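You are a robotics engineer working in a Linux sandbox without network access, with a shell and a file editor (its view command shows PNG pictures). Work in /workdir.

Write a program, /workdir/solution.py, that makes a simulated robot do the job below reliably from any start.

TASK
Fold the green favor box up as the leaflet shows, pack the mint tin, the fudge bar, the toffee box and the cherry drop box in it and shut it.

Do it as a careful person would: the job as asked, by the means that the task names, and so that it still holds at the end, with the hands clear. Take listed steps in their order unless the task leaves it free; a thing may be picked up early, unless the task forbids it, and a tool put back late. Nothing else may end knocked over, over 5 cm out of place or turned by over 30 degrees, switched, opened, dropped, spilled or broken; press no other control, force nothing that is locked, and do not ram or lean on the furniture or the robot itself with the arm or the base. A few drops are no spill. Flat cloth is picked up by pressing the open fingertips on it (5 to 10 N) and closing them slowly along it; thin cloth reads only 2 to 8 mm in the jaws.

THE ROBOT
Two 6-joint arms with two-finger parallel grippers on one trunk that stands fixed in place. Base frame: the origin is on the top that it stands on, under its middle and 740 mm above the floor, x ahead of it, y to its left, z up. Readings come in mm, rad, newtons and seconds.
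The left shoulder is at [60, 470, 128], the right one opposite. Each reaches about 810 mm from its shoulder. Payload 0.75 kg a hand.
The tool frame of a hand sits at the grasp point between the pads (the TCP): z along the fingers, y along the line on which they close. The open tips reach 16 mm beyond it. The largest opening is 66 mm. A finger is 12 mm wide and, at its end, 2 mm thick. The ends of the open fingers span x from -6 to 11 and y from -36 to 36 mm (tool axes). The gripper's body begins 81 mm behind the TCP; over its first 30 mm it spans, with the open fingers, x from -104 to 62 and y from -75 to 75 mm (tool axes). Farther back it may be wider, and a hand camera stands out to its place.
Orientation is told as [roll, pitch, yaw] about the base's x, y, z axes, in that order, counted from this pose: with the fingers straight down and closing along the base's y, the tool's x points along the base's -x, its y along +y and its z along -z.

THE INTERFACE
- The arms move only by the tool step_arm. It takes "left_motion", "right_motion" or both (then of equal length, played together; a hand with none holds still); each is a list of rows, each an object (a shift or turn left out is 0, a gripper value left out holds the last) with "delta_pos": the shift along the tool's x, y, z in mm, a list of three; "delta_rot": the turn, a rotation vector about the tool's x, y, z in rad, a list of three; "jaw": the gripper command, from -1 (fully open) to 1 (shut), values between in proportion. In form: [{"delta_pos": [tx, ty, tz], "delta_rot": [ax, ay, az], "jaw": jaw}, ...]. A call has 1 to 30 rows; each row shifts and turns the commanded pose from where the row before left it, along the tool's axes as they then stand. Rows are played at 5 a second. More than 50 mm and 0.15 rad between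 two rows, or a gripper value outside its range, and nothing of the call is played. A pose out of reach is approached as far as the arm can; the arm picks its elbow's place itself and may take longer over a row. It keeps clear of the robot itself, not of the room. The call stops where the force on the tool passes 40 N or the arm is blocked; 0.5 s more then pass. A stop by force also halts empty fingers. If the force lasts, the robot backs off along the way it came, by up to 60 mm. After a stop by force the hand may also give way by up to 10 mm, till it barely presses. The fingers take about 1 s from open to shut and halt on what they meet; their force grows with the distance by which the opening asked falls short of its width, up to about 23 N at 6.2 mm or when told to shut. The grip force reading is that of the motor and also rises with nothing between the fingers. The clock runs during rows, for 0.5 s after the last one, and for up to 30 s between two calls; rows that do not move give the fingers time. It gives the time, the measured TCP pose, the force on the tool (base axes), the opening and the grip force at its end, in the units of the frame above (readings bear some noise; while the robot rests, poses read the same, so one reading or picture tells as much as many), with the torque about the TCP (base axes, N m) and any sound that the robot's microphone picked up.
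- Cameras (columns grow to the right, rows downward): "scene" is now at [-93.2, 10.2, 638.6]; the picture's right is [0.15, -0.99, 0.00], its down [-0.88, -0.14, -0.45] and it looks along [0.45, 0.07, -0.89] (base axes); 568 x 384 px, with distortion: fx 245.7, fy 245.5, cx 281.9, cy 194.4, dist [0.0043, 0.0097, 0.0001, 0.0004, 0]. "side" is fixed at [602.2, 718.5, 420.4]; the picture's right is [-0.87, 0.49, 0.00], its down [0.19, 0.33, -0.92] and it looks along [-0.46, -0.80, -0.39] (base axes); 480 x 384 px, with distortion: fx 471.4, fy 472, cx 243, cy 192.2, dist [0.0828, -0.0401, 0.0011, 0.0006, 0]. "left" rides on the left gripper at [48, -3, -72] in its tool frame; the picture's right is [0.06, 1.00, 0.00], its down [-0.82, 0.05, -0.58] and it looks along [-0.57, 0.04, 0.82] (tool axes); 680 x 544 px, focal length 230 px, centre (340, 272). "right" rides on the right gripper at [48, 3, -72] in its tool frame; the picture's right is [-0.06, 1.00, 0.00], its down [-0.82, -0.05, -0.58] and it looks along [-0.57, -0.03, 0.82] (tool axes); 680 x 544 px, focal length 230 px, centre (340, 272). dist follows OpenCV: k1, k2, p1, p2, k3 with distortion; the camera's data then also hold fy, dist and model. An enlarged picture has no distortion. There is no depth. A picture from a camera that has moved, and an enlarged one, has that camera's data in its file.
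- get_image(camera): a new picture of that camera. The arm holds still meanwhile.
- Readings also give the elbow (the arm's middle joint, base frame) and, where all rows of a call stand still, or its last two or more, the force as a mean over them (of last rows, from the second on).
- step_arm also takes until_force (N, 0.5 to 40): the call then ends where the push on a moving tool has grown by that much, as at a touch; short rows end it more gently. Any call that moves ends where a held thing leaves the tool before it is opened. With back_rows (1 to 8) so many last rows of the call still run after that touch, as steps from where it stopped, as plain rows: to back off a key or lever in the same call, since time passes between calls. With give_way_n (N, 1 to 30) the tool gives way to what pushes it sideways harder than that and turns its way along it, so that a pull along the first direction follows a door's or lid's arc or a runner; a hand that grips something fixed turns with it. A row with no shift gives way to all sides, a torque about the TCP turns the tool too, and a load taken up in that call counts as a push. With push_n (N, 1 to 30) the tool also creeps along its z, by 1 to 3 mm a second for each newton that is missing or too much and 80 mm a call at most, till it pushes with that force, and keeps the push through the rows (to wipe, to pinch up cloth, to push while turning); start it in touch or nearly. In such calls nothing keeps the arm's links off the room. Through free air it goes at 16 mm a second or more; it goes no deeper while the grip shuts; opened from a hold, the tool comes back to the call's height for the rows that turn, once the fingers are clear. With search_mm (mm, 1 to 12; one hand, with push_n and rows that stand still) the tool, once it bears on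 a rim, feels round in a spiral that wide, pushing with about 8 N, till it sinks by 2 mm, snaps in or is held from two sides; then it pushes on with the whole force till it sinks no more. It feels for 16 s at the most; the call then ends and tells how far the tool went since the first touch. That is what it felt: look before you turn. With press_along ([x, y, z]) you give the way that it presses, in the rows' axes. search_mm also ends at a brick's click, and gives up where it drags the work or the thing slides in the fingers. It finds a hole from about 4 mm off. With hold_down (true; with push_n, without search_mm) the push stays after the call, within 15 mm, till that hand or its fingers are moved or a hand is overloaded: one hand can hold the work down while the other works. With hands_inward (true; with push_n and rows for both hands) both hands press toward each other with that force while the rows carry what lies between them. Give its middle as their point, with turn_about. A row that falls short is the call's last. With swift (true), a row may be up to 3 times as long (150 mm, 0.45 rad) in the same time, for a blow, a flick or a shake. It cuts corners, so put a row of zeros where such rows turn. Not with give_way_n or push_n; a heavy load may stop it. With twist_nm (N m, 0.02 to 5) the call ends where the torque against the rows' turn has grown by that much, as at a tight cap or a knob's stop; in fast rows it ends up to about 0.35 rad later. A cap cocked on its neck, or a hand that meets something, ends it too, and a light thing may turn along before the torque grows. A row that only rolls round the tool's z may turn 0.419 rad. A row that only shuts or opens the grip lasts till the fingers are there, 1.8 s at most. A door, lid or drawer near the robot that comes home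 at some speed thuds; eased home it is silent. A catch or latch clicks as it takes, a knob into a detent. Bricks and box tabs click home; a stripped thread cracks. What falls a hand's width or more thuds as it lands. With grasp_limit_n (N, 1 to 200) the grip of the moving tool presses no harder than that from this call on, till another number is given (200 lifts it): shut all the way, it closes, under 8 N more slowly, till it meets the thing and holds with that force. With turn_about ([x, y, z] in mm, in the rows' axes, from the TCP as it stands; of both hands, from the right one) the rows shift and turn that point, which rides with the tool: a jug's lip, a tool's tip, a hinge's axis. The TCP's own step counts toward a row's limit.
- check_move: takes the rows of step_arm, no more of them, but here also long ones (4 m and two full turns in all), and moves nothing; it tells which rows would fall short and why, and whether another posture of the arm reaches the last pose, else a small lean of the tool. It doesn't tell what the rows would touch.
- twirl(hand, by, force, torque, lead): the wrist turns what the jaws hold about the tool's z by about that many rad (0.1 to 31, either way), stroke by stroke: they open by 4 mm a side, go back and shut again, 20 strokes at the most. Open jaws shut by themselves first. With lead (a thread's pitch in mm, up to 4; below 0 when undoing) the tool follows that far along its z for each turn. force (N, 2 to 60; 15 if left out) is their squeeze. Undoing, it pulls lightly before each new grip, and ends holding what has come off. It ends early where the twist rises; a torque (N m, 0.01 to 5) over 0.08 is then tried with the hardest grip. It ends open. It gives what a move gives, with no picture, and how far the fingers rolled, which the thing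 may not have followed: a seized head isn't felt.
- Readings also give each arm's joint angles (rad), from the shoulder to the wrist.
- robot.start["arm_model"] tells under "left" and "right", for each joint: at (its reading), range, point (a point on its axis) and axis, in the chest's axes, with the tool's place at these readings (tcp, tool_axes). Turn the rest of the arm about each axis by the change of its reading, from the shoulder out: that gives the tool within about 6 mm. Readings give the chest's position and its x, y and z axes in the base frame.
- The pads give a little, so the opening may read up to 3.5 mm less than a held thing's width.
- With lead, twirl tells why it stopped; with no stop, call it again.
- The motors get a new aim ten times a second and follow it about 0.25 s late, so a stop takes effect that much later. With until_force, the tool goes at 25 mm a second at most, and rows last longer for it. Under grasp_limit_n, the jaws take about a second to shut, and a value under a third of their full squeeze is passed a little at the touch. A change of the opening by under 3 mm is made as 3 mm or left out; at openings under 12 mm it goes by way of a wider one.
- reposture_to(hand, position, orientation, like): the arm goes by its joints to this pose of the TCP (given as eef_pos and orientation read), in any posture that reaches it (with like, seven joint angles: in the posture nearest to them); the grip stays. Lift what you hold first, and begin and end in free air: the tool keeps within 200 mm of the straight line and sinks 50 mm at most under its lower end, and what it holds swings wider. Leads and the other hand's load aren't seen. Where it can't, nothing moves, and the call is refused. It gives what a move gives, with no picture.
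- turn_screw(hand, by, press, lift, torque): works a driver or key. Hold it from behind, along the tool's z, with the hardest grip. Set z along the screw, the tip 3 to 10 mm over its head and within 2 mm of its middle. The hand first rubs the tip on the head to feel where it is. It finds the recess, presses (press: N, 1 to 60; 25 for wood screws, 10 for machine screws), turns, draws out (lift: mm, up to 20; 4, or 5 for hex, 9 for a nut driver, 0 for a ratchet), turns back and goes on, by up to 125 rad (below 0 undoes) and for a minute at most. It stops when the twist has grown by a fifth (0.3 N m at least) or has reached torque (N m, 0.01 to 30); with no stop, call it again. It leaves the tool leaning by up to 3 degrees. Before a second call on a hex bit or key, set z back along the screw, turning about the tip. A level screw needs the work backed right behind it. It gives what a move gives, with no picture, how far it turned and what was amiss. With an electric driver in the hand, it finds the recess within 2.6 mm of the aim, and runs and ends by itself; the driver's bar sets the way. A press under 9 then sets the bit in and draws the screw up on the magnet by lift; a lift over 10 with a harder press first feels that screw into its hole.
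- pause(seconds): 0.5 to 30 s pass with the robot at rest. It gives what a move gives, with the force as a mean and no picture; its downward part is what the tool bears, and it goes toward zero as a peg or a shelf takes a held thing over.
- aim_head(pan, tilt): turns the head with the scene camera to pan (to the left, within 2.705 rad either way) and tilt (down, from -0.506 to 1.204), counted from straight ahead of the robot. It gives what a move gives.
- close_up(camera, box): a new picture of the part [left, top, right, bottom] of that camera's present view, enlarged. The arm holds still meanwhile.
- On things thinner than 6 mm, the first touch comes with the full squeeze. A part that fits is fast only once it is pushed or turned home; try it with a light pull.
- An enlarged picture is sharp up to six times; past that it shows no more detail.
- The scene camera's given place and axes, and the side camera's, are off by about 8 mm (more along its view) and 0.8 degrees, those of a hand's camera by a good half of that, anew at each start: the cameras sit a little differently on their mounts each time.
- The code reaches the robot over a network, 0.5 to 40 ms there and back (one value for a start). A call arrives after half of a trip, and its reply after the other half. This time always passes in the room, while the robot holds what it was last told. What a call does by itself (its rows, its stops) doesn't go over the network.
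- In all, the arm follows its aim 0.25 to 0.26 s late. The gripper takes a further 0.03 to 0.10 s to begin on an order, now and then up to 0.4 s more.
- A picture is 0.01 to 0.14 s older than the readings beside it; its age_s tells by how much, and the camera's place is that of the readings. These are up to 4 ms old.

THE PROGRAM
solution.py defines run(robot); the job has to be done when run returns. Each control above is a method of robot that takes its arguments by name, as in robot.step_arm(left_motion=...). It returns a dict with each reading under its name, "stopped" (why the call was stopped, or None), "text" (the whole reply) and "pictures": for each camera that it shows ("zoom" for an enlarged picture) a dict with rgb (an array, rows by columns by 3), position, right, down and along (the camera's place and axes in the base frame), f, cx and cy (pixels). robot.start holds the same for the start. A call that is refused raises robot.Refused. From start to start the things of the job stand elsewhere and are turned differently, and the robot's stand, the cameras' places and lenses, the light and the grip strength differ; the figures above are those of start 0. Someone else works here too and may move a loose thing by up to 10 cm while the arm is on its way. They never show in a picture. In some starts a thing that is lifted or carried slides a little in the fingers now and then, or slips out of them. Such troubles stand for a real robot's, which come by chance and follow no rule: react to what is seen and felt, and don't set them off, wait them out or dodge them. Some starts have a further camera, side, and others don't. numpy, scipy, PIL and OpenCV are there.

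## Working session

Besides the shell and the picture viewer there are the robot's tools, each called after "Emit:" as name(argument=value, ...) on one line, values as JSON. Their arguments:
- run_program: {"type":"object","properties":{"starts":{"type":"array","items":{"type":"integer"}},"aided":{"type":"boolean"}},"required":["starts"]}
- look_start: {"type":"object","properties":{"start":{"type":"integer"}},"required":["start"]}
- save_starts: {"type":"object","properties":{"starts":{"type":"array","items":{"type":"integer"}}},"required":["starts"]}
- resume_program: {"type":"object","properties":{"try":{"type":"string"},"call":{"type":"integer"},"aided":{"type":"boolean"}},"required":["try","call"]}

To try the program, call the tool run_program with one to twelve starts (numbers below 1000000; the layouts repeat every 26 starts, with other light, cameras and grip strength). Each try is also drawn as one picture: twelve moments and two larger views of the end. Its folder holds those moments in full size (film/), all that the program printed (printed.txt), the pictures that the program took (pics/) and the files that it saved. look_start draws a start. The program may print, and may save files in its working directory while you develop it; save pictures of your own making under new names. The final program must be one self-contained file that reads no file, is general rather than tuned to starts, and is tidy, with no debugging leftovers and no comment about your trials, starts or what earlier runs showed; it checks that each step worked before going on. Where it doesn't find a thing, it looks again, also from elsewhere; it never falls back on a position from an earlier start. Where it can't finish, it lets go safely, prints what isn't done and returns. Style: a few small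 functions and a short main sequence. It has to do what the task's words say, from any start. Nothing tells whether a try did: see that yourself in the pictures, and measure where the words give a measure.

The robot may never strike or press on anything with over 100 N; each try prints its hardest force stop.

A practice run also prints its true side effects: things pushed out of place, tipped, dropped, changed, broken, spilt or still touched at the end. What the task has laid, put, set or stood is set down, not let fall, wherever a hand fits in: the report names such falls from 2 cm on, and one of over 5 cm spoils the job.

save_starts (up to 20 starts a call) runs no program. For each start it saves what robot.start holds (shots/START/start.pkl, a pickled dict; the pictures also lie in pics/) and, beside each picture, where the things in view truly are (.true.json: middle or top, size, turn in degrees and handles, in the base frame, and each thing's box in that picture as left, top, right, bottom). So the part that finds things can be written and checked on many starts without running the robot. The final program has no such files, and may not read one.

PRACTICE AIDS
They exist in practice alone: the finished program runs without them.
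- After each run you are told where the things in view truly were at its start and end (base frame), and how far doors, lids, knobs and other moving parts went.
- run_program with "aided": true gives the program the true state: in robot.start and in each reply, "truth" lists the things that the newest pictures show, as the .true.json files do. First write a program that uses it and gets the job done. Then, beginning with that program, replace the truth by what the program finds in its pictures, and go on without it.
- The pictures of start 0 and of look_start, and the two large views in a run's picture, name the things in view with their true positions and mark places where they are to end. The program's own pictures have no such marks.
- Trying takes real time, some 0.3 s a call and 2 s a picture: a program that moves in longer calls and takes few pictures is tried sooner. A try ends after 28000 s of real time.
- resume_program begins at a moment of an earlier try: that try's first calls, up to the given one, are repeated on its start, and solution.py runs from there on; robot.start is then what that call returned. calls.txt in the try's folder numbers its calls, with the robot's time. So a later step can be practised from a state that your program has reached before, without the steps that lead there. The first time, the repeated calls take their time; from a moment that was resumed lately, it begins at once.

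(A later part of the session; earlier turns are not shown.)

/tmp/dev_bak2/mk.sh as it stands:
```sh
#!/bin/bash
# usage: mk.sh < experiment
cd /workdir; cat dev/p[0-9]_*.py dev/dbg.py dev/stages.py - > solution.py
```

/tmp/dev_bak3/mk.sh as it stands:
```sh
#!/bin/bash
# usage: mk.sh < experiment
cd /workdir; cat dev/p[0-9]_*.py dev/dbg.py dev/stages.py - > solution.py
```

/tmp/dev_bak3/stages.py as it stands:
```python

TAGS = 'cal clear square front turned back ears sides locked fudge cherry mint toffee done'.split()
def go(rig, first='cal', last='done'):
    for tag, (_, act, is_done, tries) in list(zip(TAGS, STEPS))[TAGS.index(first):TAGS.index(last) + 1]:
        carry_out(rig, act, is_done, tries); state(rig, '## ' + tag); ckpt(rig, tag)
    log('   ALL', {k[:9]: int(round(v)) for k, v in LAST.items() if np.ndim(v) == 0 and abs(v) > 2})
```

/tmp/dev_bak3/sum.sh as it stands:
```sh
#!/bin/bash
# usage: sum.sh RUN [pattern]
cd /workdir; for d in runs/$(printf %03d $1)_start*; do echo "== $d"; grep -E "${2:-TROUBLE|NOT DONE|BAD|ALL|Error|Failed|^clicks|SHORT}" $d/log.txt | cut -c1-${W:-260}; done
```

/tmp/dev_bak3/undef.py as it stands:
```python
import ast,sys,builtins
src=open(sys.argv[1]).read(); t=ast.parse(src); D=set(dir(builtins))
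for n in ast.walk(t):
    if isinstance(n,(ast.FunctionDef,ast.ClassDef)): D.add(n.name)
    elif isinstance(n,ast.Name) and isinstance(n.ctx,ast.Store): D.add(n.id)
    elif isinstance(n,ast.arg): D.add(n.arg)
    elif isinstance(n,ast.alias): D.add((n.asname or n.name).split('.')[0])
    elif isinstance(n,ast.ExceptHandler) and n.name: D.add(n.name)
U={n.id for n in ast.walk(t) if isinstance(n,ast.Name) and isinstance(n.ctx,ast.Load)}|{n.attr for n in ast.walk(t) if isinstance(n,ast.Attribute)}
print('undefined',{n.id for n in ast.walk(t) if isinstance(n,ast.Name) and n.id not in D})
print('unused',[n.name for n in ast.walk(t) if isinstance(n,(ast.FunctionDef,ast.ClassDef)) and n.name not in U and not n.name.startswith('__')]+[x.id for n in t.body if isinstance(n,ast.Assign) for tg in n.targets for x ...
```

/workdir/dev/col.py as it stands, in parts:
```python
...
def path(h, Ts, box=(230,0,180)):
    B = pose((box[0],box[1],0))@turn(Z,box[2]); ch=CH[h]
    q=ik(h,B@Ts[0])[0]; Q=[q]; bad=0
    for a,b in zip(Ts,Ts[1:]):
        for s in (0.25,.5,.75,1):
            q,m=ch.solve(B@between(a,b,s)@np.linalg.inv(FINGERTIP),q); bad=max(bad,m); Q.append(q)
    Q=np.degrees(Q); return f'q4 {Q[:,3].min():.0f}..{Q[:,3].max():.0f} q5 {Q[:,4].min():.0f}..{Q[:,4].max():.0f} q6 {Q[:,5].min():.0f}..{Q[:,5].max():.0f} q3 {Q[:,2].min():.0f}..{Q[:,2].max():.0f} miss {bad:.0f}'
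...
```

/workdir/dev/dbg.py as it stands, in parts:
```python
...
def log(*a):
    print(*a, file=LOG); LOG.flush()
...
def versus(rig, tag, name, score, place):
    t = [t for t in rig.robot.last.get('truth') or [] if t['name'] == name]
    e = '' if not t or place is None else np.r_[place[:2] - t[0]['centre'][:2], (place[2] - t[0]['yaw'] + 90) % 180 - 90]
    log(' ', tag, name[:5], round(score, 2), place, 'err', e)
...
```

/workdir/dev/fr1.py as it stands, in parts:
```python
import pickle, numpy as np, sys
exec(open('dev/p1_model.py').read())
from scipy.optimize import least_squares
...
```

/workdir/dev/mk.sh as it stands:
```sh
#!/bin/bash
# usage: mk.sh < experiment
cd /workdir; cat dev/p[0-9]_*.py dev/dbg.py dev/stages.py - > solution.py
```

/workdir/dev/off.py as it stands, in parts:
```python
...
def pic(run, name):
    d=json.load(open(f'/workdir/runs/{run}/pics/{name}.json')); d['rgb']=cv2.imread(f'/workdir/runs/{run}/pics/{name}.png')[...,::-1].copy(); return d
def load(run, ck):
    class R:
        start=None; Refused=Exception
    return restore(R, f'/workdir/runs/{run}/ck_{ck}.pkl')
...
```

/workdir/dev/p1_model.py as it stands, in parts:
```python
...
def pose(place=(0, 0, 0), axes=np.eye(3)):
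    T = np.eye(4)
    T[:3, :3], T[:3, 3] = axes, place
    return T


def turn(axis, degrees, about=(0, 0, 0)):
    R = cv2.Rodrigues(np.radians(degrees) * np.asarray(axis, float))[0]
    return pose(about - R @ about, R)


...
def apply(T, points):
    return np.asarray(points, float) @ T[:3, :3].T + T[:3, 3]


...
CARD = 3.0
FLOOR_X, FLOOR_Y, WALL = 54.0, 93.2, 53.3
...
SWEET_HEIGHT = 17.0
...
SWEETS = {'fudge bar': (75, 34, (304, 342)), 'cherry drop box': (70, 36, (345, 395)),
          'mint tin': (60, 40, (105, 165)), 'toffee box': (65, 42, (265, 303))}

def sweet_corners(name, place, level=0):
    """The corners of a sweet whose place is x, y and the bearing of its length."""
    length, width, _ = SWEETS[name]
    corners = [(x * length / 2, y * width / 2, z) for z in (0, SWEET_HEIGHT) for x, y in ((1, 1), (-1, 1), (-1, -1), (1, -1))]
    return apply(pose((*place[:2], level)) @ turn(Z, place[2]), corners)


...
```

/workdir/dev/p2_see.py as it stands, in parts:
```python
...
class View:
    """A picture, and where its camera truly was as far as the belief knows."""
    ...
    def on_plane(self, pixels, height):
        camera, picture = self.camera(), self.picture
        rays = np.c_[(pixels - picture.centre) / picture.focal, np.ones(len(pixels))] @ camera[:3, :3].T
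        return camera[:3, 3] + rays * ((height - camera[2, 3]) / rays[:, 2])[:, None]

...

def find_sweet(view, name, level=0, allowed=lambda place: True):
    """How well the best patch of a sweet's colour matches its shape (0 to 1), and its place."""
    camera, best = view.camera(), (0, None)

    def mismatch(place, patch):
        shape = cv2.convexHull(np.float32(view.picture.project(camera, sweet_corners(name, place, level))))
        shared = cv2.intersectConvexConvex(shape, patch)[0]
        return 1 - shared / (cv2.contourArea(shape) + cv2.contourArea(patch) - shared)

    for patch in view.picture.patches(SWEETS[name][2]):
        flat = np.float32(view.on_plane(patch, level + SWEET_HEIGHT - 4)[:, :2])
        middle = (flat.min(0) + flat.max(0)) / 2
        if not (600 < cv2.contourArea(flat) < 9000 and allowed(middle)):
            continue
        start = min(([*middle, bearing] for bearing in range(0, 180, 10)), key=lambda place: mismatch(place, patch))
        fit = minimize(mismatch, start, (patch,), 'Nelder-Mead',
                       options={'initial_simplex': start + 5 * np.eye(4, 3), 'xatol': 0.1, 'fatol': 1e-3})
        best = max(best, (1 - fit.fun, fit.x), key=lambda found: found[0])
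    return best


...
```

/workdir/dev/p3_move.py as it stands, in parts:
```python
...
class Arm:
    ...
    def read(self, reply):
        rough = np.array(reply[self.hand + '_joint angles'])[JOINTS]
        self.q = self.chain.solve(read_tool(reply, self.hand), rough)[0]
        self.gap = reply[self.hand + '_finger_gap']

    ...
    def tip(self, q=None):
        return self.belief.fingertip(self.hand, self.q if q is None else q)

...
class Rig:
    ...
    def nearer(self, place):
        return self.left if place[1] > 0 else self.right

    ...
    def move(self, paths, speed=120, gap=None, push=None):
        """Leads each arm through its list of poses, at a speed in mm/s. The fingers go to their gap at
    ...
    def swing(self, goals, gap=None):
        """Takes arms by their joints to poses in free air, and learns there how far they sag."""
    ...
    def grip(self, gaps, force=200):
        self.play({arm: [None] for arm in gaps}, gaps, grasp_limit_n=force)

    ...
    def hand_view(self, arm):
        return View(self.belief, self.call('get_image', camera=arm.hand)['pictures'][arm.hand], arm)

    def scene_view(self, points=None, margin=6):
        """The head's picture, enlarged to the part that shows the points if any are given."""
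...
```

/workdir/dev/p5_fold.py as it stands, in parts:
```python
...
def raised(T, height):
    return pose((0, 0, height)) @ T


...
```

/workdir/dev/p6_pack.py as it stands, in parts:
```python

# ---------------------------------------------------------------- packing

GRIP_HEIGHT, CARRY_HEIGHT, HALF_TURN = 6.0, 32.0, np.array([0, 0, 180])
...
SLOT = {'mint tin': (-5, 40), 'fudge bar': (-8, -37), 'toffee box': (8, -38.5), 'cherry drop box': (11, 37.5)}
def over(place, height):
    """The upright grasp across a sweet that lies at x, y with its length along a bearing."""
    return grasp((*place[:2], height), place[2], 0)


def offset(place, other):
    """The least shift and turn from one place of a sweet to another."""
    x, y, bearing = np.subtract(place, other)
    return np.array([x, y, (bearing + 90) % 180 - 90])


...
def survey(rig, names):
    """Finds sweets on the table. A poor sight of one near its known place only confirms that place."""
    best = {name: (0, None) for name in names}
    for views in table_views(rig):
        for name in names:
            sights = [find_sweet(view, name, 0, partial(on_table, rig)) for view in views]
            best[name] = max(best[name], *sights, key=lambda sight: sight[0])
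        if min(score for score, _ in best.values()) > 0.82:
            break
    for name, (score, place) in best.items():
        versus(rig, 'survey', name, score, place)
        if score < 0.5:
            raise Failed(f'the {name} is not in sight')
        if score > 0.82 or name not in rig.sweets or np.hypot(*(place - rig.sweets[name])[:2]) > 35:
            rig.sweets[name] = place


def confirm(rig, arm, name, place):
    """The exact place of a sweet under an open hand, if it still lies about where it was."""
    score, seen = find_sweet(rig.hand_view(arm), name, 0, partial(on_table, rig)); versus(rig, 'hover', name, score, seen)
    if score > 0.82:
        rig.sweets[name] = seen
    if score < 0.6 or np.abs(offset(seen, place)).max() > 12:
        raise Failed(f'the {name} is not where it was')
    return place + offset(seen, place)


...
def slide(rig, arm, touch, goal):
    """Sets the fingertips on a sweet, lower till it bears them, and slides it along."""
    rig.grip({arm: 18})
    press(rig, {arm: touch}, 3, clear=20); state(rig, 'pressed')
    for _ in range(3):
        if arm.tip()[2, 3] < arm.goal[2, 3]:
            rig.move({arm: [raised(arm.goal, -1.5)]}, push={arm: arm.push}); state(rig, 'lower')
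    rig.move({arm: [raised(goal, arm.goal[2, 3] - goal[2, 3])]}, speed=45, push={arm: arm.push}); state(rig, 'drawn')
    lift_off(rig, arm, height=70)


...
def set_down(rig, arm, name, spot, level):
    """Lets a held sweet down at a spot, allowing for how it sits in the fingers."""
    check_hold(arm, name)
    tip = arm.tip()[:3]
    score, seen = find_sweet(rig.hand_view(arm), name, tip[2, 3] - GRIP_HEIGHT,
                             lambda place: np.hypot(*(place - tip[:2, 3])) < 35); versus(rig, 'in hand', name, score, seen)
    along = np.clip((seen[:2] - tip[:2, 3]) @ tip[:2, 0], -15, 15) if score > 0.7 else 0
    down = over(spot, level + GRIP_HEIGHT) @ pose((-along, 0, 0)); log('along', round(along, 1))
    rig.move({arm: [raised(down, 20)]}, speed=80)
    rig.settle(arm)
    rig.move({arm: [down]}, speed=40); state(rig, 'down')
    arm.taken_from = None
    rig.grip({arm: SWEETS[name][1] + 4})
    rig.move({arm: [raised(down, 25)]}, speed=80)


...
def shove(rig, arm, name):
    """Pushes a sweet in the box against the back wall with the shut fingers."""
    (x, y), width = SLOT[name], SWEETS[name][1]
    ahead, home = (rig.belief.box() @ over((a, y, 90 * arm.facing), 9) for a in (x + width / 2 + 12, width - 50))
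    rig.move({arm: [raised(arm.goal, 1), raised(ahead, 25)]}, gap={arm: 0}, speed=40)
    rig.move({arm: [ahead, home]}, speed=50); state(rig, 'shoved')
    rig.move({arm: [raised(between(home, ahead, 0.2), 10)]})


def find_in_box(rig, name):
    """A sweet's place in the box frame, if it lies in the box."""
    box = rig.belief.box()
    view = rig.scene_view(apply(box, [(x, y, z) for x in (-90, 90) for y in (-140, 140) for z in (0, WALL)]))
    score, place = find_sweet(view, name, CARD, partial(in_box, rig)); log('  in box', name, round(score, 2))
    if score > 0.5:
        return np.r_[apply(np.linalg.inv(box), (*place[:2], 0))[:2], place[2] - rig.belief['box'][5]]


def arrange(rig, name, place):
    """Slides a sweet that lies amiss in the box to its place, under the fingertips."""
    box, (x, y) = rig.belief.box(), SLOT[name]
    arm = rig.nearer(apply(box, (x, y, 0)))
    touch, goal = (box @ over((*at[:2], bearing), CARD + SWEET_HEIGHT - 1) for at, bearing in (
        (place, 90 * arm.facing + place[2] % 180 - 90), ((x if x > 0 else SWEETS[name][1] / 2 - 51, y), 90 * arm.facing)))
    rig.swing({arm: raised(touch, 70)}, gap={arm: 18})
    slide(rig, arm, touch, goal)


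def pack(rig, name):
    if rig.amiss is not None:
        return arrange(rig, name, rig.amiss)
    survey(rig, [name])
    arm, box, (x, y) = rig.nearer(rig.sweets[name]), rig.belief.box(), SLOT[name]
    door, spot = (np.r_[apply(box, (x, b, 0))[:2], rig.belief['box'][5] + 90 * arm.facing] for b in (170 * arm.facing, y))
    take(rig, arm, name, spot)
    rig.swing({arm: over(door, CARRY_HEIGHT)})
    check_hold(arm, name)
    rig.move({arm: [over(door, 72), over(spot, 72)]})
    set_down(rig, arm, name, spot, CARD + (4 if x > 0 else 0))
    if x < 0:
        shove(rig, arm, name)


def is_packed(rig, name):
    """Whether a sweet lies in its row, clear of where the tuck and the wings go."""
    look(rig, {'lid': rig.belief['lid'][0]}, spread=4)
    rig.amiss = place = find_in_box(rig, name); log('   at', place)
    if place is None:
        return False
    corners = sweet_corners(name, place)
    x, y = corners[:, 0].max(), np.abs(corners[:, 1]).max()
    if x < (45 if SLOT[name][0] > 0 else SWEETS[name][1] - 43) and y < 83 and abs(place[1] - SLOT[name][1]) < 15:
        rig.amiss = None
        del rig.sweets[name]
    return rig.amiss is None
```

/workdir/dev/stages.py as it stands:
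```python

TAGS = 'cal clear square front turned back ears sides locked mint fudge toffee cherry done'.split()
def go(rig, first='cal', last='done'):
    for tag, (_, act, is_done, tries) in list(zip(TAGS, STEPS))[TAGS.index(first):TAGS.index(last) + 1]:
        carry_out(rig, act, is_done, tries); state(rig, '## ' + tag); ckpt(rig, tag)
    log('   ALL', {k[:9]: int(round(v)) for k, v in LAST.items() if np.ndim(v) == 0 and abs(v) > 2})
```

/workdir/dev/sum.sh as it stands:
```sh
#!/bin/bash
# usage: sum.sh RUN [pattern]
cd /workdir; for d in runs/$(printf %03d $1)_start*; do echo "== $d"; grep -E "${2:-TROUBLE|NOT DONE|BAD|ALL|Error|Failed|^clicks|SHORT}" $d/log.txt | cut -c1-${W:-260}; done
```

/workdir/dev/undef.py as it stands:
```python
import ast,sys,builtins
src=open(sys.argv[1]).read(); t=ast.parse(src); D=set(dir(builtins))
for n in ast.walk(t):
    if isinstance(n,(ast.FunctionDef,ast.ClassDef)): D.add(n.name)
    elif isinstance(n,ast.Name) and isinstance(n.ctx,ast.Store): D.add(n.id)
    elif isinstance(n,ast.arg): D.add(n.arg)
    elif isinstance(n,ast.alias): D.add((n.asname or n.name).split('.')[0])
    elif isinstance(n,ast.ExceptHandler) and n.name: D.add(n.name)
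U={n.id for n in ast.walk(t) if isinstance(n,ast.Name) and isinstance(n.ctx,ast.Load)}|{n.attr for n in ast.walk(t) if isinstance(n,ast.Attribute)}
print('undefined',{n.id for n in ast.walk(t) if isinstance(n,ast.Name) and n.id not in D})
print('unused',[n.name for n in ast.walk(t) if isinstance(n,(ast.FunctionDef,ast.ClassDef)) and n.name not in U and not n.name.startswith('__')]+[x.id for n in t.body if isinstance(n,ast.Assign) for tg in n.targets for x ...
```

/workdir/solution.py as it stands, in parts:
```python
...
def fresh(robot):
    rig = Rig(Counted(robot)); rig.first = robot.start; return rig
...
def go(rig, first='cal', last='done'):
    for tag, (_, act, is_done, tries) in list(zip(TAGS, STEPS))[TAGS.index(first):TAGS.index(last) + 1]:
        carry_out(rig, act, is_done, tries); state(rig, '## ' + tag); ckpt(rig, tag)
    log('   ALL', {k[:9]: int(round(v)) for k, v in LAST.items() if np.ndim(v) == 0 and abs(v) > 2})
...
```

View /workdir/tmp/v.png

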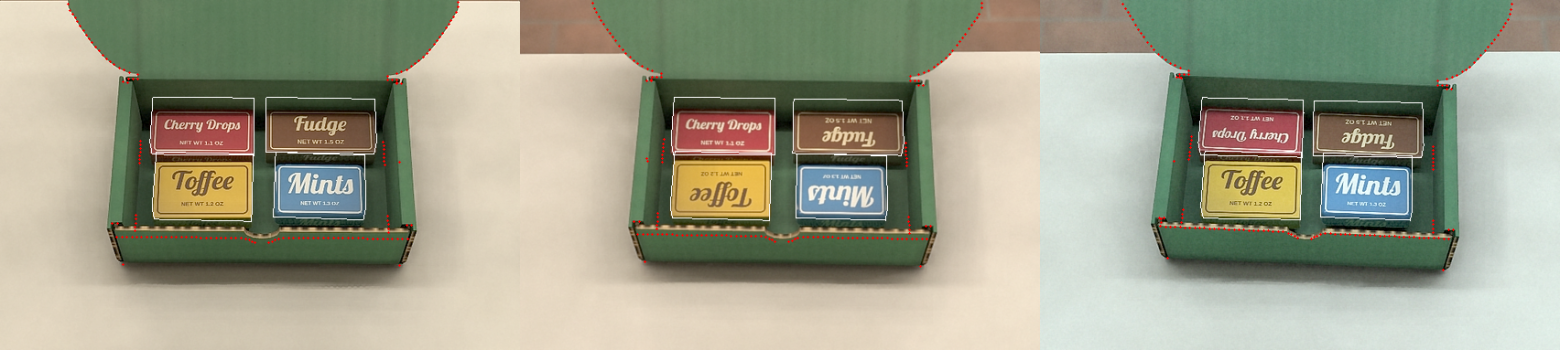

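```bash
cd /workdir; cat > dev/ed.py <<'E'
def sub(f, *pairs):
    s=open(f).read()
    for a,b in pairs:
        assert s.count(a)==1,(f,a,s.count(a)); s=s.replace(a,b)
    open(f,'w').write(s)
def part(f, a, b=None):
    s=open(f).read(); i=s.index(a); return s[i:s.index(b,i)] if b else s[i:]
E
python3 - <<'E'
import sys; sys.path.insert(0,'dev')
from ed import *
sub('dev/p1_model.py', (part('dev/p1_model.py','def sweet_corners','# ------'), '''def sweet_corners(name, place, heights=(0, SWEET_HEIGHT)):
    """The corners of a sweet whose place is x, y and the bearing of its length."""
    length, width, _ = SWEETS[name]
    corners = [(x * length / 2, y * width / 2, z) for z in heights for x in (1, -1) for y in (1, -1)]
    return apply(pose((*place[:2], 0)) @ turn(Z, place[2]), corners)


'''))
sub('dev/p2_see.py', ('''def find_sweet(view, name, level=0, allowed=lambda place: True):
    """How well the best patch of a sweet's colour matches its shape (0 to 1), and its place."""''',
'''def find_sweet(view, name, allowed, heights=(0, SWEET_HEIGHT)):
    """How well the best patch of a sweet's colour matches its shape between two heights (0 to 1), and its place."""'''),
("sweet_corners(name, place, level)","sweet_corners(name, place, heights)"),
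("view.on_plane(patch, level + SWEET_HEIGHT - 4)","view.on_plane(patch, heights[1] - 3)"))
f='dev/p6_pack.py'
sub(f, ("find_sweet(view, name, 0, partial(on_table, rig))","find_sweet(view, name, partial(on_table, rig))"),
("find_sweet(rig.hand_view(arm), name, 0, partial(on_table, rig))","find_sweet(rig.hand_view(arm), name, partial(on_table, rig))"),
(part(f,"    score, seen = find_sweet(rig.hand_view(arm), name, tip[2, 3]","    along ="),
"""    heights = tip[2, 3] - GRIP_HEIGHT + np.array([0, SWEET_HEIGHT])
    score, seen = find_sweet(rig.hand_view(arm), name, lambda place: np.hypot(*(place - tip[:2, 3])) < 35, heights); versus(rig, 'in hand', name, score, seen)
"""),
(part(f,"def find_in_box","def pack("), '''def find_in_box(rig, name):
    """A sweet's place in the box frame, if it lies in the box. Only its top is lit there."""
    box, top = rig.belief.box(), CARD + SWEET_HEIGHT
    view = rig.scene_view(apply(box, [(x, y, z) for x in (-90, 90) for y in (-140, 140) for z in (0, WALL)]))
    score, place = find_sweet(view, name, partial(in_box, rig), (top - 1, top)); log('  in box', name, round(score, 2))
    if score > 0.5:
        return np.r_[apply(np.linalg.inv(box), (*place[:2], 0))[:2], place[2] - rig.belief['box'][5]]


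def arrange(rig, name, place):
    """Slides a sweet that lies amiss in the box to its place."""
    box, (x, y) = rig.belief.box(), SLOT[name]
    arm = rig.nearer(apply(box, (x, y, 0)))
    goal = np.array([x, y, 90 * arm.facing])
    start = goal + offset(place, goal)
    start[:2] = np.clip(start[:2], (-24, -62), (24, 62))
    touch, goal = (box @ over(at, CARD + SWEET_HEIGHT) for at in (start, goal))
    rig.swing({arm: raised(touch, 70)})
    slide(rig, arm, touch, goal)
    if x < 0:
        shove(rig, arm, name)


'''),
("    if x < (45 if SLOT[name][0] > 0 else SWEETS[name][1] - 43) and y < 83","    if x < (44 if SLOT[name][0] > 0 else SWEETS[name][1] - 45) and y < 82"),
("    rig.grip({arm: 18})\n","    rig.grip({arm: 16})\n"),
("    rig.move({arm: [raised(arm.goal, 1), raised(ahead, 25)]}, gap={arm: 0}, speed=40)","    rig.move({arm: [raised(arm.goal, 1), raised(ahead, 25)]}, gap={arm: 0}, speed=40)"))
E
python3 dev/off.py <<'E'
for run in ('061_start11','061_start12','061_start15','061_start17','061_start18','061_start19','058_start2','058_start9'):
    rig=load(run,'toffee'); n=pickle.load(open(f'/workdir/runs/{run}/ck_toffee.pkl','rb'))['n']
    fs=sorted(glob.glob(f'/workdir/runs/{run}/pics/*_zoom.json')); fs=[f for f in fs if abs(int(os.path.basename(f)[:3])-n)<70]
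    for f in fs:
        v=View(rig.belief,pic(run,os.path.basename(f)[:-5]))
        if find_sweet(v,'toffee box',partial(in_box,rig),(19,20))[0]>.6: best=v
    out=[]
    for name in SWEETS:
        s,p=find_sweet(best,name,partial(in_box,rig),(19,20)); q=np.r_[apply(np.linalg.inv(rig.belief.box()),(*p[:2],0))[:2],p[2]-rig.belief['box'][5]]; c=sweet_corners(name,q)
        out.append(f"{name[:2]} {s:.2f} {q[0]:.0f},{q[1]:.0f} x{c[:,0].max():.0f} y{np.abs(c[:,1]).max():.0f}")
    print(run[4:],*out,sep=' | ')
E
```

```text
start11 | fu 0.85 -37,40 x-20 y77 | ch 0.91 -36,-41 x-18 y76 | mi 0.96 9,38 x29 y68 | to 0.97 9,-39 x30 y72
start12 | fu 0.91 -36,40 x-19 y78 | ch 0.93 -35,-40 x-17 y75 | mi 0.97 8,38 x28 y68 | to 0.94 10,-40 x31 y72
start15 | fu 0.91 -36,43 x-19 y81 | ch 0.93 -35,-42 x-17 y77 | mi 0.96 9,38 x30 y68 | to 0.95 9,-41 x31 y74
start17 | fu 0.90 -36,41 x-19 y78 | ch 0.91 -36,-43 x-17 y78 | mi 0.97 8,38 x29 y68 | to 0.96 9,-39 x30 y72
start18 | fu 0.92 -36,38 x-18 y76 | ch 0.96 -35,-41 x-17 y76 | mi 0.97 8,38 x28 y68 | to 0.95 10,-38 x32 y71
start19 | fu 0.85 -35,39 x-18 y77 | ch 0.93 -34,-41 x-16 y76 | mi 0.97 11,37 x31 y68 | to 0.97 10,-38 x31 y71
start2 | fu 0.92 -36,41 x-19 y78 | ch 0.95 -35,-41 x-17 y76 | mi 0.97 9,39 x30 y69 | to 0.97 9,-39 x30 y72
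start9 | fu 0.86 -36,42 x-19 y79 | ch 0.92 -35,-41 x-17 y76 | mi 0.95 9,40 x29 y71 | to 0.97 10,-39 x31 y71
```

```bash
cd /workdir; dev/mk.sh <<E
def experiment(robot): go(fresh(robot))
E
python3 dev/undef.py solution.py
```

```text
undefined set()
unused ['run', 'overlay', 'true_box', 'truth_line', 'restore', 'snap', 'run']
```

Emit:
run_program(starts=[21,22,23,25], aided=true)

```text
start 21: the program ran to its end; ended at 831 s after 576 calls; force stops 0; side effects: none; picture: runs/062_start21/film.png
truly, at the start (base frame, mm): green favor box middle [171.0, -18.0, 2.0], turned 118.0 degrees; mint tin middle [160.0, -354.0, 9.0], turned -51.0 degrees; green favor box inside top [167.0, -20.0, 3.0], turned 118.0 degrees; fudge bar middle [67.0, -242.0, 9.0], turned 9.0 degrees; toffee box middle [97.0, 300.0, 9.0], turned 151.0 degrees; cherry drop box middle [275.0, 328.0, 9.0], turned 121.0 degrees; green favor box left front ear middle [293.0, -82.0, 2.0], turned to -0.0 degrees (shut 90.0, open 0.0); green favor box left inner wall middle [254.0, -177.0, 2.0], turned to 0.0 degrees (shut 90.0, open 0.0); green favor box left wall top middle [240.0, -151.0, 2.0], turned to 0.0 degrees (shut 90.0, open 0.0); green favor box left outer wall middle [226.0, -125.0, 2.0], turned to -0.0 degrees (shut 90.0, open 0.0); green favor box front wall middle [242.0, 19.0, 2.0], turned to 0.0 degrees (shut 90.0, open 0.0); green favor box right front ear middle [188.0, 119.0, 2.0], turned to -0.0 degrees (shut 90.0, open 0.0); green favor box left back ear middle [153.0, -156.0, 2.0], turned to 0.0 degrees (shut 90.0, open 0.0); green favor box right outer wall middle [115.0, 88.0, 2.0], turned to -0.0 degrees (shut 90.0, open 0.0); green favor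 box right wall top middle [101.0, 115.0, 2.0], turned to 0.0 degrees (shut 90.0, open 0.0); green favor box back wall middle [99.0, -56.0, 2.0], turned to -0.0 degrees (shut 90.0, open 0.0)
truly, at the end (base frame, mm): green favor box middle [243.0, 4.0, 2.0], turned -93.0 degrees; mint tin middle [272.0, -43.0, 12.0], turned -93.0 degrees; green favor box inside top [247.0, 4.0, 3.0], turned -93.0 degrees; fudge bar middle [279.0, 37.0, 12.0], turned -93.0 degrees; toffee box middle [235.0, 44.0, 12.0], turned 87.0 degrees; cherry drop box middle [229.0, -32.0, 12.0], turned 87.0 degrees; green favor box left wall top middle [248.0, 94.0, 55.0], turned to 90.6 degrees (shut 90.0, open 0.0); green favor box right wall top middle [238.0, -86.0, 54.0], turned to 91.4 degrees (shut 90.0, open 0.0); green favor box left outer wall middle [248.0, 97.0, 28.0], turned to 89.5 degrees (shut 90.0, open 0.0); green favor box left back ear middle [278.0, 92.0, 26.0], turned to 89.5 degrees (shut 90.0, open 0.0); green favor box left lid wing middle [247.0, 86.0, 34.0], turned to 88.7 degrees (shut 90.0, open 0.0); green favor box left inner wall middle [248.0, 90.0, 28.0], turned to 88.6 degrees (shut 90.0, open 0.0); green favor box right back ear middle [267.0, -88.0, 26.0], turned to 89.5 degrees (shut 90.0, open 0.0); green favor box left front ear middle [217.0, 95.0, 27.0], turned to 89.5 degrees (shut 90.0, open 0.0); green favor box right outer wall middle [237.0, -90.0, 28.0], turned to 89.5 degrees (shut 90.0, open 0.0); green favor box right lid wing middle [238.0, -79.0, 34.0], turned to 88.7 degrees (shut 90.0, open 0.0)
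truly, parts that move: green favor box left front ear turns from 90 (shut) to 0 (open) degrees: -0 at the start, -38.9 to 153.2 on the way, 89.5 at the end; green favor box left inner wall turns from 90 (shut) to 0 (open) degrees: 0 at the start, 0 to 109.8 on the way, 88.6 at the end; green favor box left wall top turns from 90 (shut) to 0 (open) degrees: 0 at the start, 0 to 99.1 on the way, 90.6 at the end; green favor box left outer wall turns from 90 (shut) to 0 (open) degrees: -0 at the start, -0.1 to 90.5 on the way, 89.5 at the end; green favor box front wall turns from 90 (shut) to 0 (open) degrees: 0 at the start, 0 to 149.4 on the way, 89 at the end; green favor box right front ear turns from 90 (shut) to 0 (open) degrees: -0 at the start, -38.9 to 154.9 on the way, 89.5 at the end; green favor box left back ear turns from 90 (shut) to 0 (open) degrees: 0 at the start, -38.8 to 151.3 on the way, 89.5 at the end; green favor box right outer wall turns from 90 (shut) to 0 (open) degrees: -0 at the start, -0 to 90.5 on the way, 89.5 at the end
Trouble: the mint tin lay too near the arm
Trouble: the toffee box is not where it was
Trouble: the toffee box lay too near the arm

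start 22: the program ran to its end; ended at 767 s after 455 calls; force stops 0; side effects: none; picture: runs/062_start22/film.png
truly, at the start (base frame, mm): green favor box middle [155.0, 23.0, 2.0], turned 79.0 degrees; mint tin middle [296.0, -265.0, 9.0], turned 15.0 degrees; green favor box inside top [151.0, 23.0, 3.0], turned 79.0 degrees; fudge bar middle [122.0, -277.0, 9.0], turned 32.0 degrees; toffee box middle [193.0, 320.0, 9.0], turned 40.0 degrees; cherry drop box middle [71.0, 288.0, 9.0], turned 70.0 degrees; green favor box left front ear middle [211.0, -104.0, 2.0], turned to -0.0 degrees (shut 90.0, open 0.0); green favor box front wall middle [234.0, 7.0, 2.0], turned to 0.0 degrees (shut 90.0, open 0.0); green favor box right front ear middle [255.0, 119.0, 2.0], turned to -0.0 degrees (shut 90.0, open 0.0); green favor box left outer wall middle [132.0, -95.0, 2.0], turned to -0.0 degrees (shut 90.0, open 0.0); green favor box right inner wall middle [190.0, 199.0, 2.0], turned to 0.0 degrees (shut 90.0, open 0.0); green favor box left wall top middle [127.0, -124.0, 2.0], turned to 0.0 degrees (shut 90.0, open 0.0); green favor box right wall top middle [184.0, 170.0, 2.0], turned to 0.0 degrees (shut 90.0, open 0.0); green favor box left inner wall middle [121.0, -153.0, 2.0], turned to 0.0 degrees (shut 90.0, open 0.0); green favor box right outer wall middle [178.0, 140.0, 2.0], turned to -0.0 degrees (shut 90.0, open 0.0); green favor box right back ear middle [99.0, 149.0, 2.0], turned to 0.0 degrees (shut 90.0, open 0.0)
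truly, at the end (base frame, mm): green favor box middle [244.0, 2.0, 2.0], turned -93.0 degrees; mint tin middle [274.0, -43.0, 12.0], turned 87.0 degrees; green favor box inside top [248.0, 2.0, 3.0], turned -93.0 degrees; fudge bar middle [280.0, 37.0, 12.0], turned 87.0 degrees; toffee box middle [236.0, 42.0, 12.0], turned 87.0 degrees; cherry drop box middle [230.0, -32.0, 12.0], turned 88.0 degrees; green favor box left wall top middle [249.0, 93.0, 55.0], turned to 88.2 degrees (shut 90.0, open 0.0); green favor box right wall top middle [240.0, -88.0, 55.0], turned to 89.1 degrees (shut 90.0, open 0.0); green favor box left outer wall middle [249.0, 96.0, 28.0], turned to 89.5 degrees (shut 90.0, open 0.0); green favor box left back ear middle [278.0, 91.0, 26.0], turned to 89.5 degrees (shut 90.0, open 0.0); green favor box right back ear middle [269.0, -89.0, 26.0], turned to 89.5 degrees (shut 90.0, open 0.0); green favor box left inner wall middle [248.0, 89.0, 29.0], turned to 91.0 degrees (shut 90.0, open 0.0); green favor box right outer wall middle [239.0, -91.0, 28.0], turned to 89.5 degrees (shut 90.0, open 0.0); green favor box left lid wing middle [248.0, 85.0, 33.0], turned to 88.8 degrees (shut 90.0, open 0.0); green favor box left front ear middle [218.0, 94.0, 27.0], turned to 89.5 degrees (shut 90.0, open 0.0); green favor box right inner wall middle [240.0, -84.0, 29.0], turned to 90.2 degrees (shut 90.0, open 0.0)
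truly, parts that move: green favor box left front ear turns from 90 (shut) to 0 (open) degrees: -0 at the start, -74.6 to 156.2 on the way, 89.5 at the end; green favor box front wall turns from 90 (shut) to 0 (open) degrees: 0 at the start, 0 to 159.6 on the way, 89.1 at the end; green favor box right front ear turns from 90 (shut) to 0 (open) degrees: -0 at the start, -74.6 to 159.7 on the way, 89.5 at the end; green favor box left outer wall turns from 90 (shut) to 0 (open) degrees: -0 at the start, -0.1 to 90.5 on the way, 89.5 at the end; green favor box right inner wall turns from 90 (shut) to 0 (open) degrees: 0 at the start, 0 to 109.1 on the way, 90.2 at the end; green favor box left wall top turns from 90 (shut) to 0 (open) degrees: 0 at the start, 0 to 99.2 on the way, 88.2 at the end; green favor box right wall top turns from 90 (shut) to 0 (open) degrees: 0 at the start, 0 to 99 on the way, 89.1 at the end; green favor box left inner wall turns from 90 (shut) to 0 (open) degrees: 0 at the start, 0 to 109.8 on the way, 91 at the end

start 23: the program ran to its end; ended at 765 s after 478 calls; force stops 0; side effects: none; picture: runs/062_start23/film.png
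truly, at the start (base frame, mm): green favor box middle [212.0, 28.0, 2.0], turned 61.0 degrees; mint tin middle [13.0, -240.0, 9.0], turned -44.0 degrees; green favor box inside top [209.0, 30.0, 3.0], turned 61.0 degrees; fudge bar middle [330.0, -249.0, 9.0], turned 132.0 degrees; toffee box middle [280.0, 373.0, 9.0], turned 145.0 degrees; cherry drop box middle [172.0, 252.0, 9.0], turned -110.0 degrees; green favor box front wall middle [283.0, -11.0, 2.0], turned to 0.0 degrees (shut 90.0, open 0.0); green favor box left front ear middle [227.0, -109.0, 2.0], turned to -0.0 degrees (shut 90.0, open 0.0); green favor box right inner wall middle [298.0, 185.0, 2.0], turned to 0.0 degrees (shut 90.0, open 0.0); green favor box right front ear middle [336.0, 89.0, 2.0], turned to -0.0 degrees (shut 90.0, open 0.0); green favor box right wall top middle [284.0, 159.0, 2.0], turned to 0.0 degrees (shut 90.0, open 0.0); green favor box right outer wall middle [270.0, 133.0, 2.0], turned to -0.0 degrees (shut 90.0, open 0.0); green favor box left outer wall middle [154.0, -77.0, 2.0], turned to -0.0 degrees (shut 90.0, open 0.0); green favor box left wall top middle [140.0, -103.0, 2.0], turned to 0.0 degrees (shut 90.0, open 0.0); green favor box right back ear middle [197.0, 166.0, 2.0], turned to 0.0 degrees (shut 90.0, open 0.0); green favor box left inner wall middle [126.0, -129.0, 2.0], turned to 0.0 degrees (shut 90.0, open 0.0)
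truly, at the end (base frame, mm): green favor box middle [233.0, 1.0, 2.0], turned -92.0 degrees; mint tin middle [263.0, -41.0, 12.0], turned -92.0 degrees; green favor box inside top [237.0, 1.0, 3.0], turned -92.0 degrees; fudge bar middle [269.0, 34.0, 12.0], turned 88.0 degrees; toffee box middle [226.0, 42.0, 12.0], turned 87.0 degrees; cherry drop box middle [220.0, -37.0, 12.0], turned -92.0 degrees; green favor box left wall top middle [237.0, 91.0, 55.0], turned to 88.1 degrees (shut 90.0, open 0.0); green favor box right wall top middle [229.0, -89.0, 55.0], turned to 88.6 degrees (shut 90.0, open 0.0); green favor box left outer wall middle [237.0, 94.0, 28.0], turned to 89.5 degrees (shut 90.0, open 0.0); green favor box left back ear middle [266.0, 90.0, 26.0], turned to 89.5 degrees (shut 90.0, open 0.0); green favor box right back ear middle [259.0, -90.0, 26.0], turned to 89.5 degrees (shut 90.0, open 0.0); green favor box left inner wall middle [236.0, 87.0, 29.0], turned to 91.1 degrees (shut 90.0, open 0.0); green favor box right outer wall middle [229.0, -93.0, 28.0], turned to 89.5 degrees (shut 90.0, open 0.0); green favor box left lid wing middle [236.0, 83.0, 34.0], turned to 88.7 degrees (shut 90.0, open 0.0); green favor box left front ear middle [206.0, 92.0, 27.0], turned to 89.5 degrees (shut 90.0, open 0.0); green favor box right inner wall middle [229.0, -85.0, 29.0], turned to 90.6 degrees (shut 90.0, open 0.0)
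truly, parts that move: green favor box front wall turns from 90 (shut) to 0 (open) degrees: 0 at the start, 0 to 144.8 on the way, 89 at the end; green favor box left front ear turns from 90 (shut) to 0 (open) degrees: -0 at the start, -23.7 to 153.7 on the way, 89.5 at the end; green favor box right inner wall turns from 90 (shut) to 0 (open) degrees: 0 at the start, 0 to 109.6 on the way, 90.6 at the end; green favor box right front ear turns from 90 (shut) to 0 (open) degrees: -0 at the start, -23.7 to 151 on the way, 89.5 at the end; green favor box right wall top turns from 90 (shut) to 0 (open) degrees: 0 at the start, 0 to 98.9 on the way, 88.6 at the end; green favor box right outer wall turns from 90 (shut) to 0 (open) degrees: -0 at the start, -0 to 90.5 on the way, 89.5 at the end; green favor box left outer wall turns from 90 (shut) to 0 (open) degrees: -0 at the start, -0 to 90.5 on the way, 89.5 at the end; green favor box left wall top turns from 90 (shut) to 0 (open) degrees: 0 at the start, 0 to 98.9 on the way, 88.1 at the end

start 25: the program ran to its end; ended at 758 s after 487 calls; force stops 0; side effects: none; picture: runs/062_start25/film.png
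truly, at the start (base frame, mm): green favor box middle [241.0, -69.0, 2.0], turned 115.0 degrees; mint tin middle [166.0, -320.0, 9.0], turned -142.0 degrees; green favor box inside top [237.0, -71.0, 3.0], turned 115.0 degrees; fudge bar middle [268.0, -503.0, 9.0], turned -46.0 degrees; toffee box middle [283.0, 327.0, 9.0], turned 91.0 degrees; cherry drop box middle [113.0, 264.0, 9.0], turned 177.0 degrees; green favor box front wall middle [313.0, -35.0, 2.0], turned to 0.0 degrees (shut 90.0, open 0.0); green favor box right front ear middle [264.0, 67.0, 2.0], turned to -0.0 degrees (shut 90.0, open 0.0); green favor box right outer wall middle [189.0, 39.0, 2.0], turned to -0.0 degrees (shut 90.0, open 0.0); green favor box right wall top middle [177.0, 66.0, 2.0], turned to 0.0 degrees (shut 90.0, open 0.0); green favor box left front ear middle [361.0, -138.0, 2.0], turned to -0.0 degrees (shut 90.0, open 0.0); green favor box right inner wall middle [164.0, 93.0, 2.0], turned to 0.0 degrees (shut 90.0, open 0.0); green favor box left inner wall middle [317.0, -231.0, 2.0], turned to 0.0 degrees (shut 90.0, open 0.0); green favor box left wall top middle [305.0, -205.0, 2.0], turned to 0.0 degrees (shut 90.0, open 0.0); green favor box left outer wall middle [292.0, -178.0, 2.0], turned to -0.0 degrees (shut 90.0, open 0.0); green favor box right back ear middle [121.0, -1.0, 2.0], turned to 0.0 degrees (shut 90.0, open 0.0)
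truly, at the end (base frame, mm): green favor box middle [246.0, 1.0, 2.0], turned -91.0 degrees; mint tin middle [276.0, -42.0, 12.0], turned -92.0 degrees; green favor box inside top [250.0, 1.0, 3.0], turned -91.0 degrees; fudge bar middle [281.0, 37.0, 12.0], turned 89.0 degrees; toffee box middle [237.0, 42.0, 12.0], turned 88.0 degrees; cherry drop box middle [233.0, -36.0, 12.0], turned 89.0 degrees; green favor box left wall top middle [248.0, 92.0, 55.0], turned to 90.4 degrees (shut 90.0, open 0.0); green favor box right wall top middle [243.0, -89.0, 55.0], turned to 89.3 degrees (shut 90.0, open 0.0); green favor box left outer wall middle [248.0, 95.0, 28.0], turned to 89.5 degrees (shut 90.0, open 0.0); green favor box left back ear middle [278.0, 91.0, 26.0], turned to 89.5 degrees (shut 90.0, open 0.0); green favor box right back ear middle [273.0, -89.0, 26.0], turned to 89.5 degrees (shut 90.0, open 0.0); green favor box right outer wall middle [243.0, -92.0, 28.0], turned to 89.5 degrees (shut 90.0, open 0.0); green favor box left inner wall middle [248.0, 88.0, 28.0], turned to 88.9 degrees (shut 90.0, open 0.0); green favor box left lid wing middle [248.0, 84.0, 33.0], turned to 88.8 degrees (shut 90.0, open 0.0); green favor box right inner wall middle [243.0, -85.0, 29.0], turned to 89.9 degrees (shut 90.0, open 0.0); green favor box right lid wing middle [243.0, -81.0, 33.0], turned to 88.8 degrees (shut 90.0, open 0.0)
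truly, parts that move: green favor box front wall turns from 90 (shut) to 0 (open) degrees: 0 at the start, 0 to 148 on the way, 89 at the end; green favor box right front ear turns from 90 (shut) to 0 (open) degrees: -0 at the start, -33.1 to 155 on the way, 89.5 at the end; green favor box right outer wall turns from 90 (shut) to 0 (open) degrees: -0 at the start, -0 to 90.5 on the way, 89.5 at the end; green favor box right wall top turns from 90 (shut) to 0 (open) degrees: 0 at the start, 0 to 98.4 on the way, 89.3 at the end; green favor box left front ear turns from 90 (shut) to 0 (open) degrees: -0 at the start, -33.1 to 153.5 on the way, 89.5 at the end; green favor box right inner wall turns from 90 (shut) to 0 (open) degrees: 0 at the start, 0 to 110.2 on the way, 89.9 at the end; green favor box left inner wall turns from 90 (shut) to 0 (open) degrees: 0 at the start, 0 to 100.5 on the way, 88.9 at the end; green favor box left wall top turns from 90 (shut) to 0 (open) degrees: 0 at the start, 0 to 99.2 on the way, 90.4 at the end
```

```bash
cd /workdir; wc -l dev/p[0-9]_*.py dev/dbg.py dev/stages.py; W=170 dev/sum.sh 62 | head -80
```

```text
  219 dev/p1_model.py
  308 dev/p2_see.py
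  202 dev/p3_move.py
   48 dev/p4_cal.py
  358 dev/p5_fold.py
  267 dev/p6_pack.py
  151 dev/p7_lid.py
   60 dev/p8_run.py
  156 dev/dbg.py
    6 dev/stages.py
 1775 total
== runs/062_start21
TROUBLE the mint tin lay too near the arm
NOT DONE
TROUBLE the toffee box is not where it was
NOT DONE
TROUBLE the toffee box lay too near the arm
NOT DONE
   ALL {'front': 89, 'front ear': 90, 'back': 91, 'lid': 90, 'back ear+': 89, 'back ear-': 90, 'outer+': 89, 'inner-': 89, 'top-': 91, 'outer-': 89, 'inner+': 88, 'top+':
== runs/062_start22
NOT DONE
   ALL {'front': 90, 'front ear': 89, 'back': 91, 'lid': 91, 'wing+': 88, 'back ear+': 89, 'back ear-': 90, 'outer+': 90, 'inner-': 91, 'top-': 89, 'outer-': 89, 'inner+'
== runs/062_start23
   ALL {'front': 89, 'front ear': 90, 'back': 91, 'lid': 90, 'wing+': 88, 'back ear+': 89, 'back ear-': 90, 'outer+': 89, 'inner-': 91, 'top-': 89, 'outer-': 90, 'inner+'
== runs/062_start25
   ALL {'front': 89, 'front ear': 90, 'back': 91, 'lid': 90, 'back ear+': 89, 'back ear-': 89, 'outer+': 90, 'inner-': 90, 'top-': 90, 'outer-': 89, 'inner+': 90, 'top+':
```

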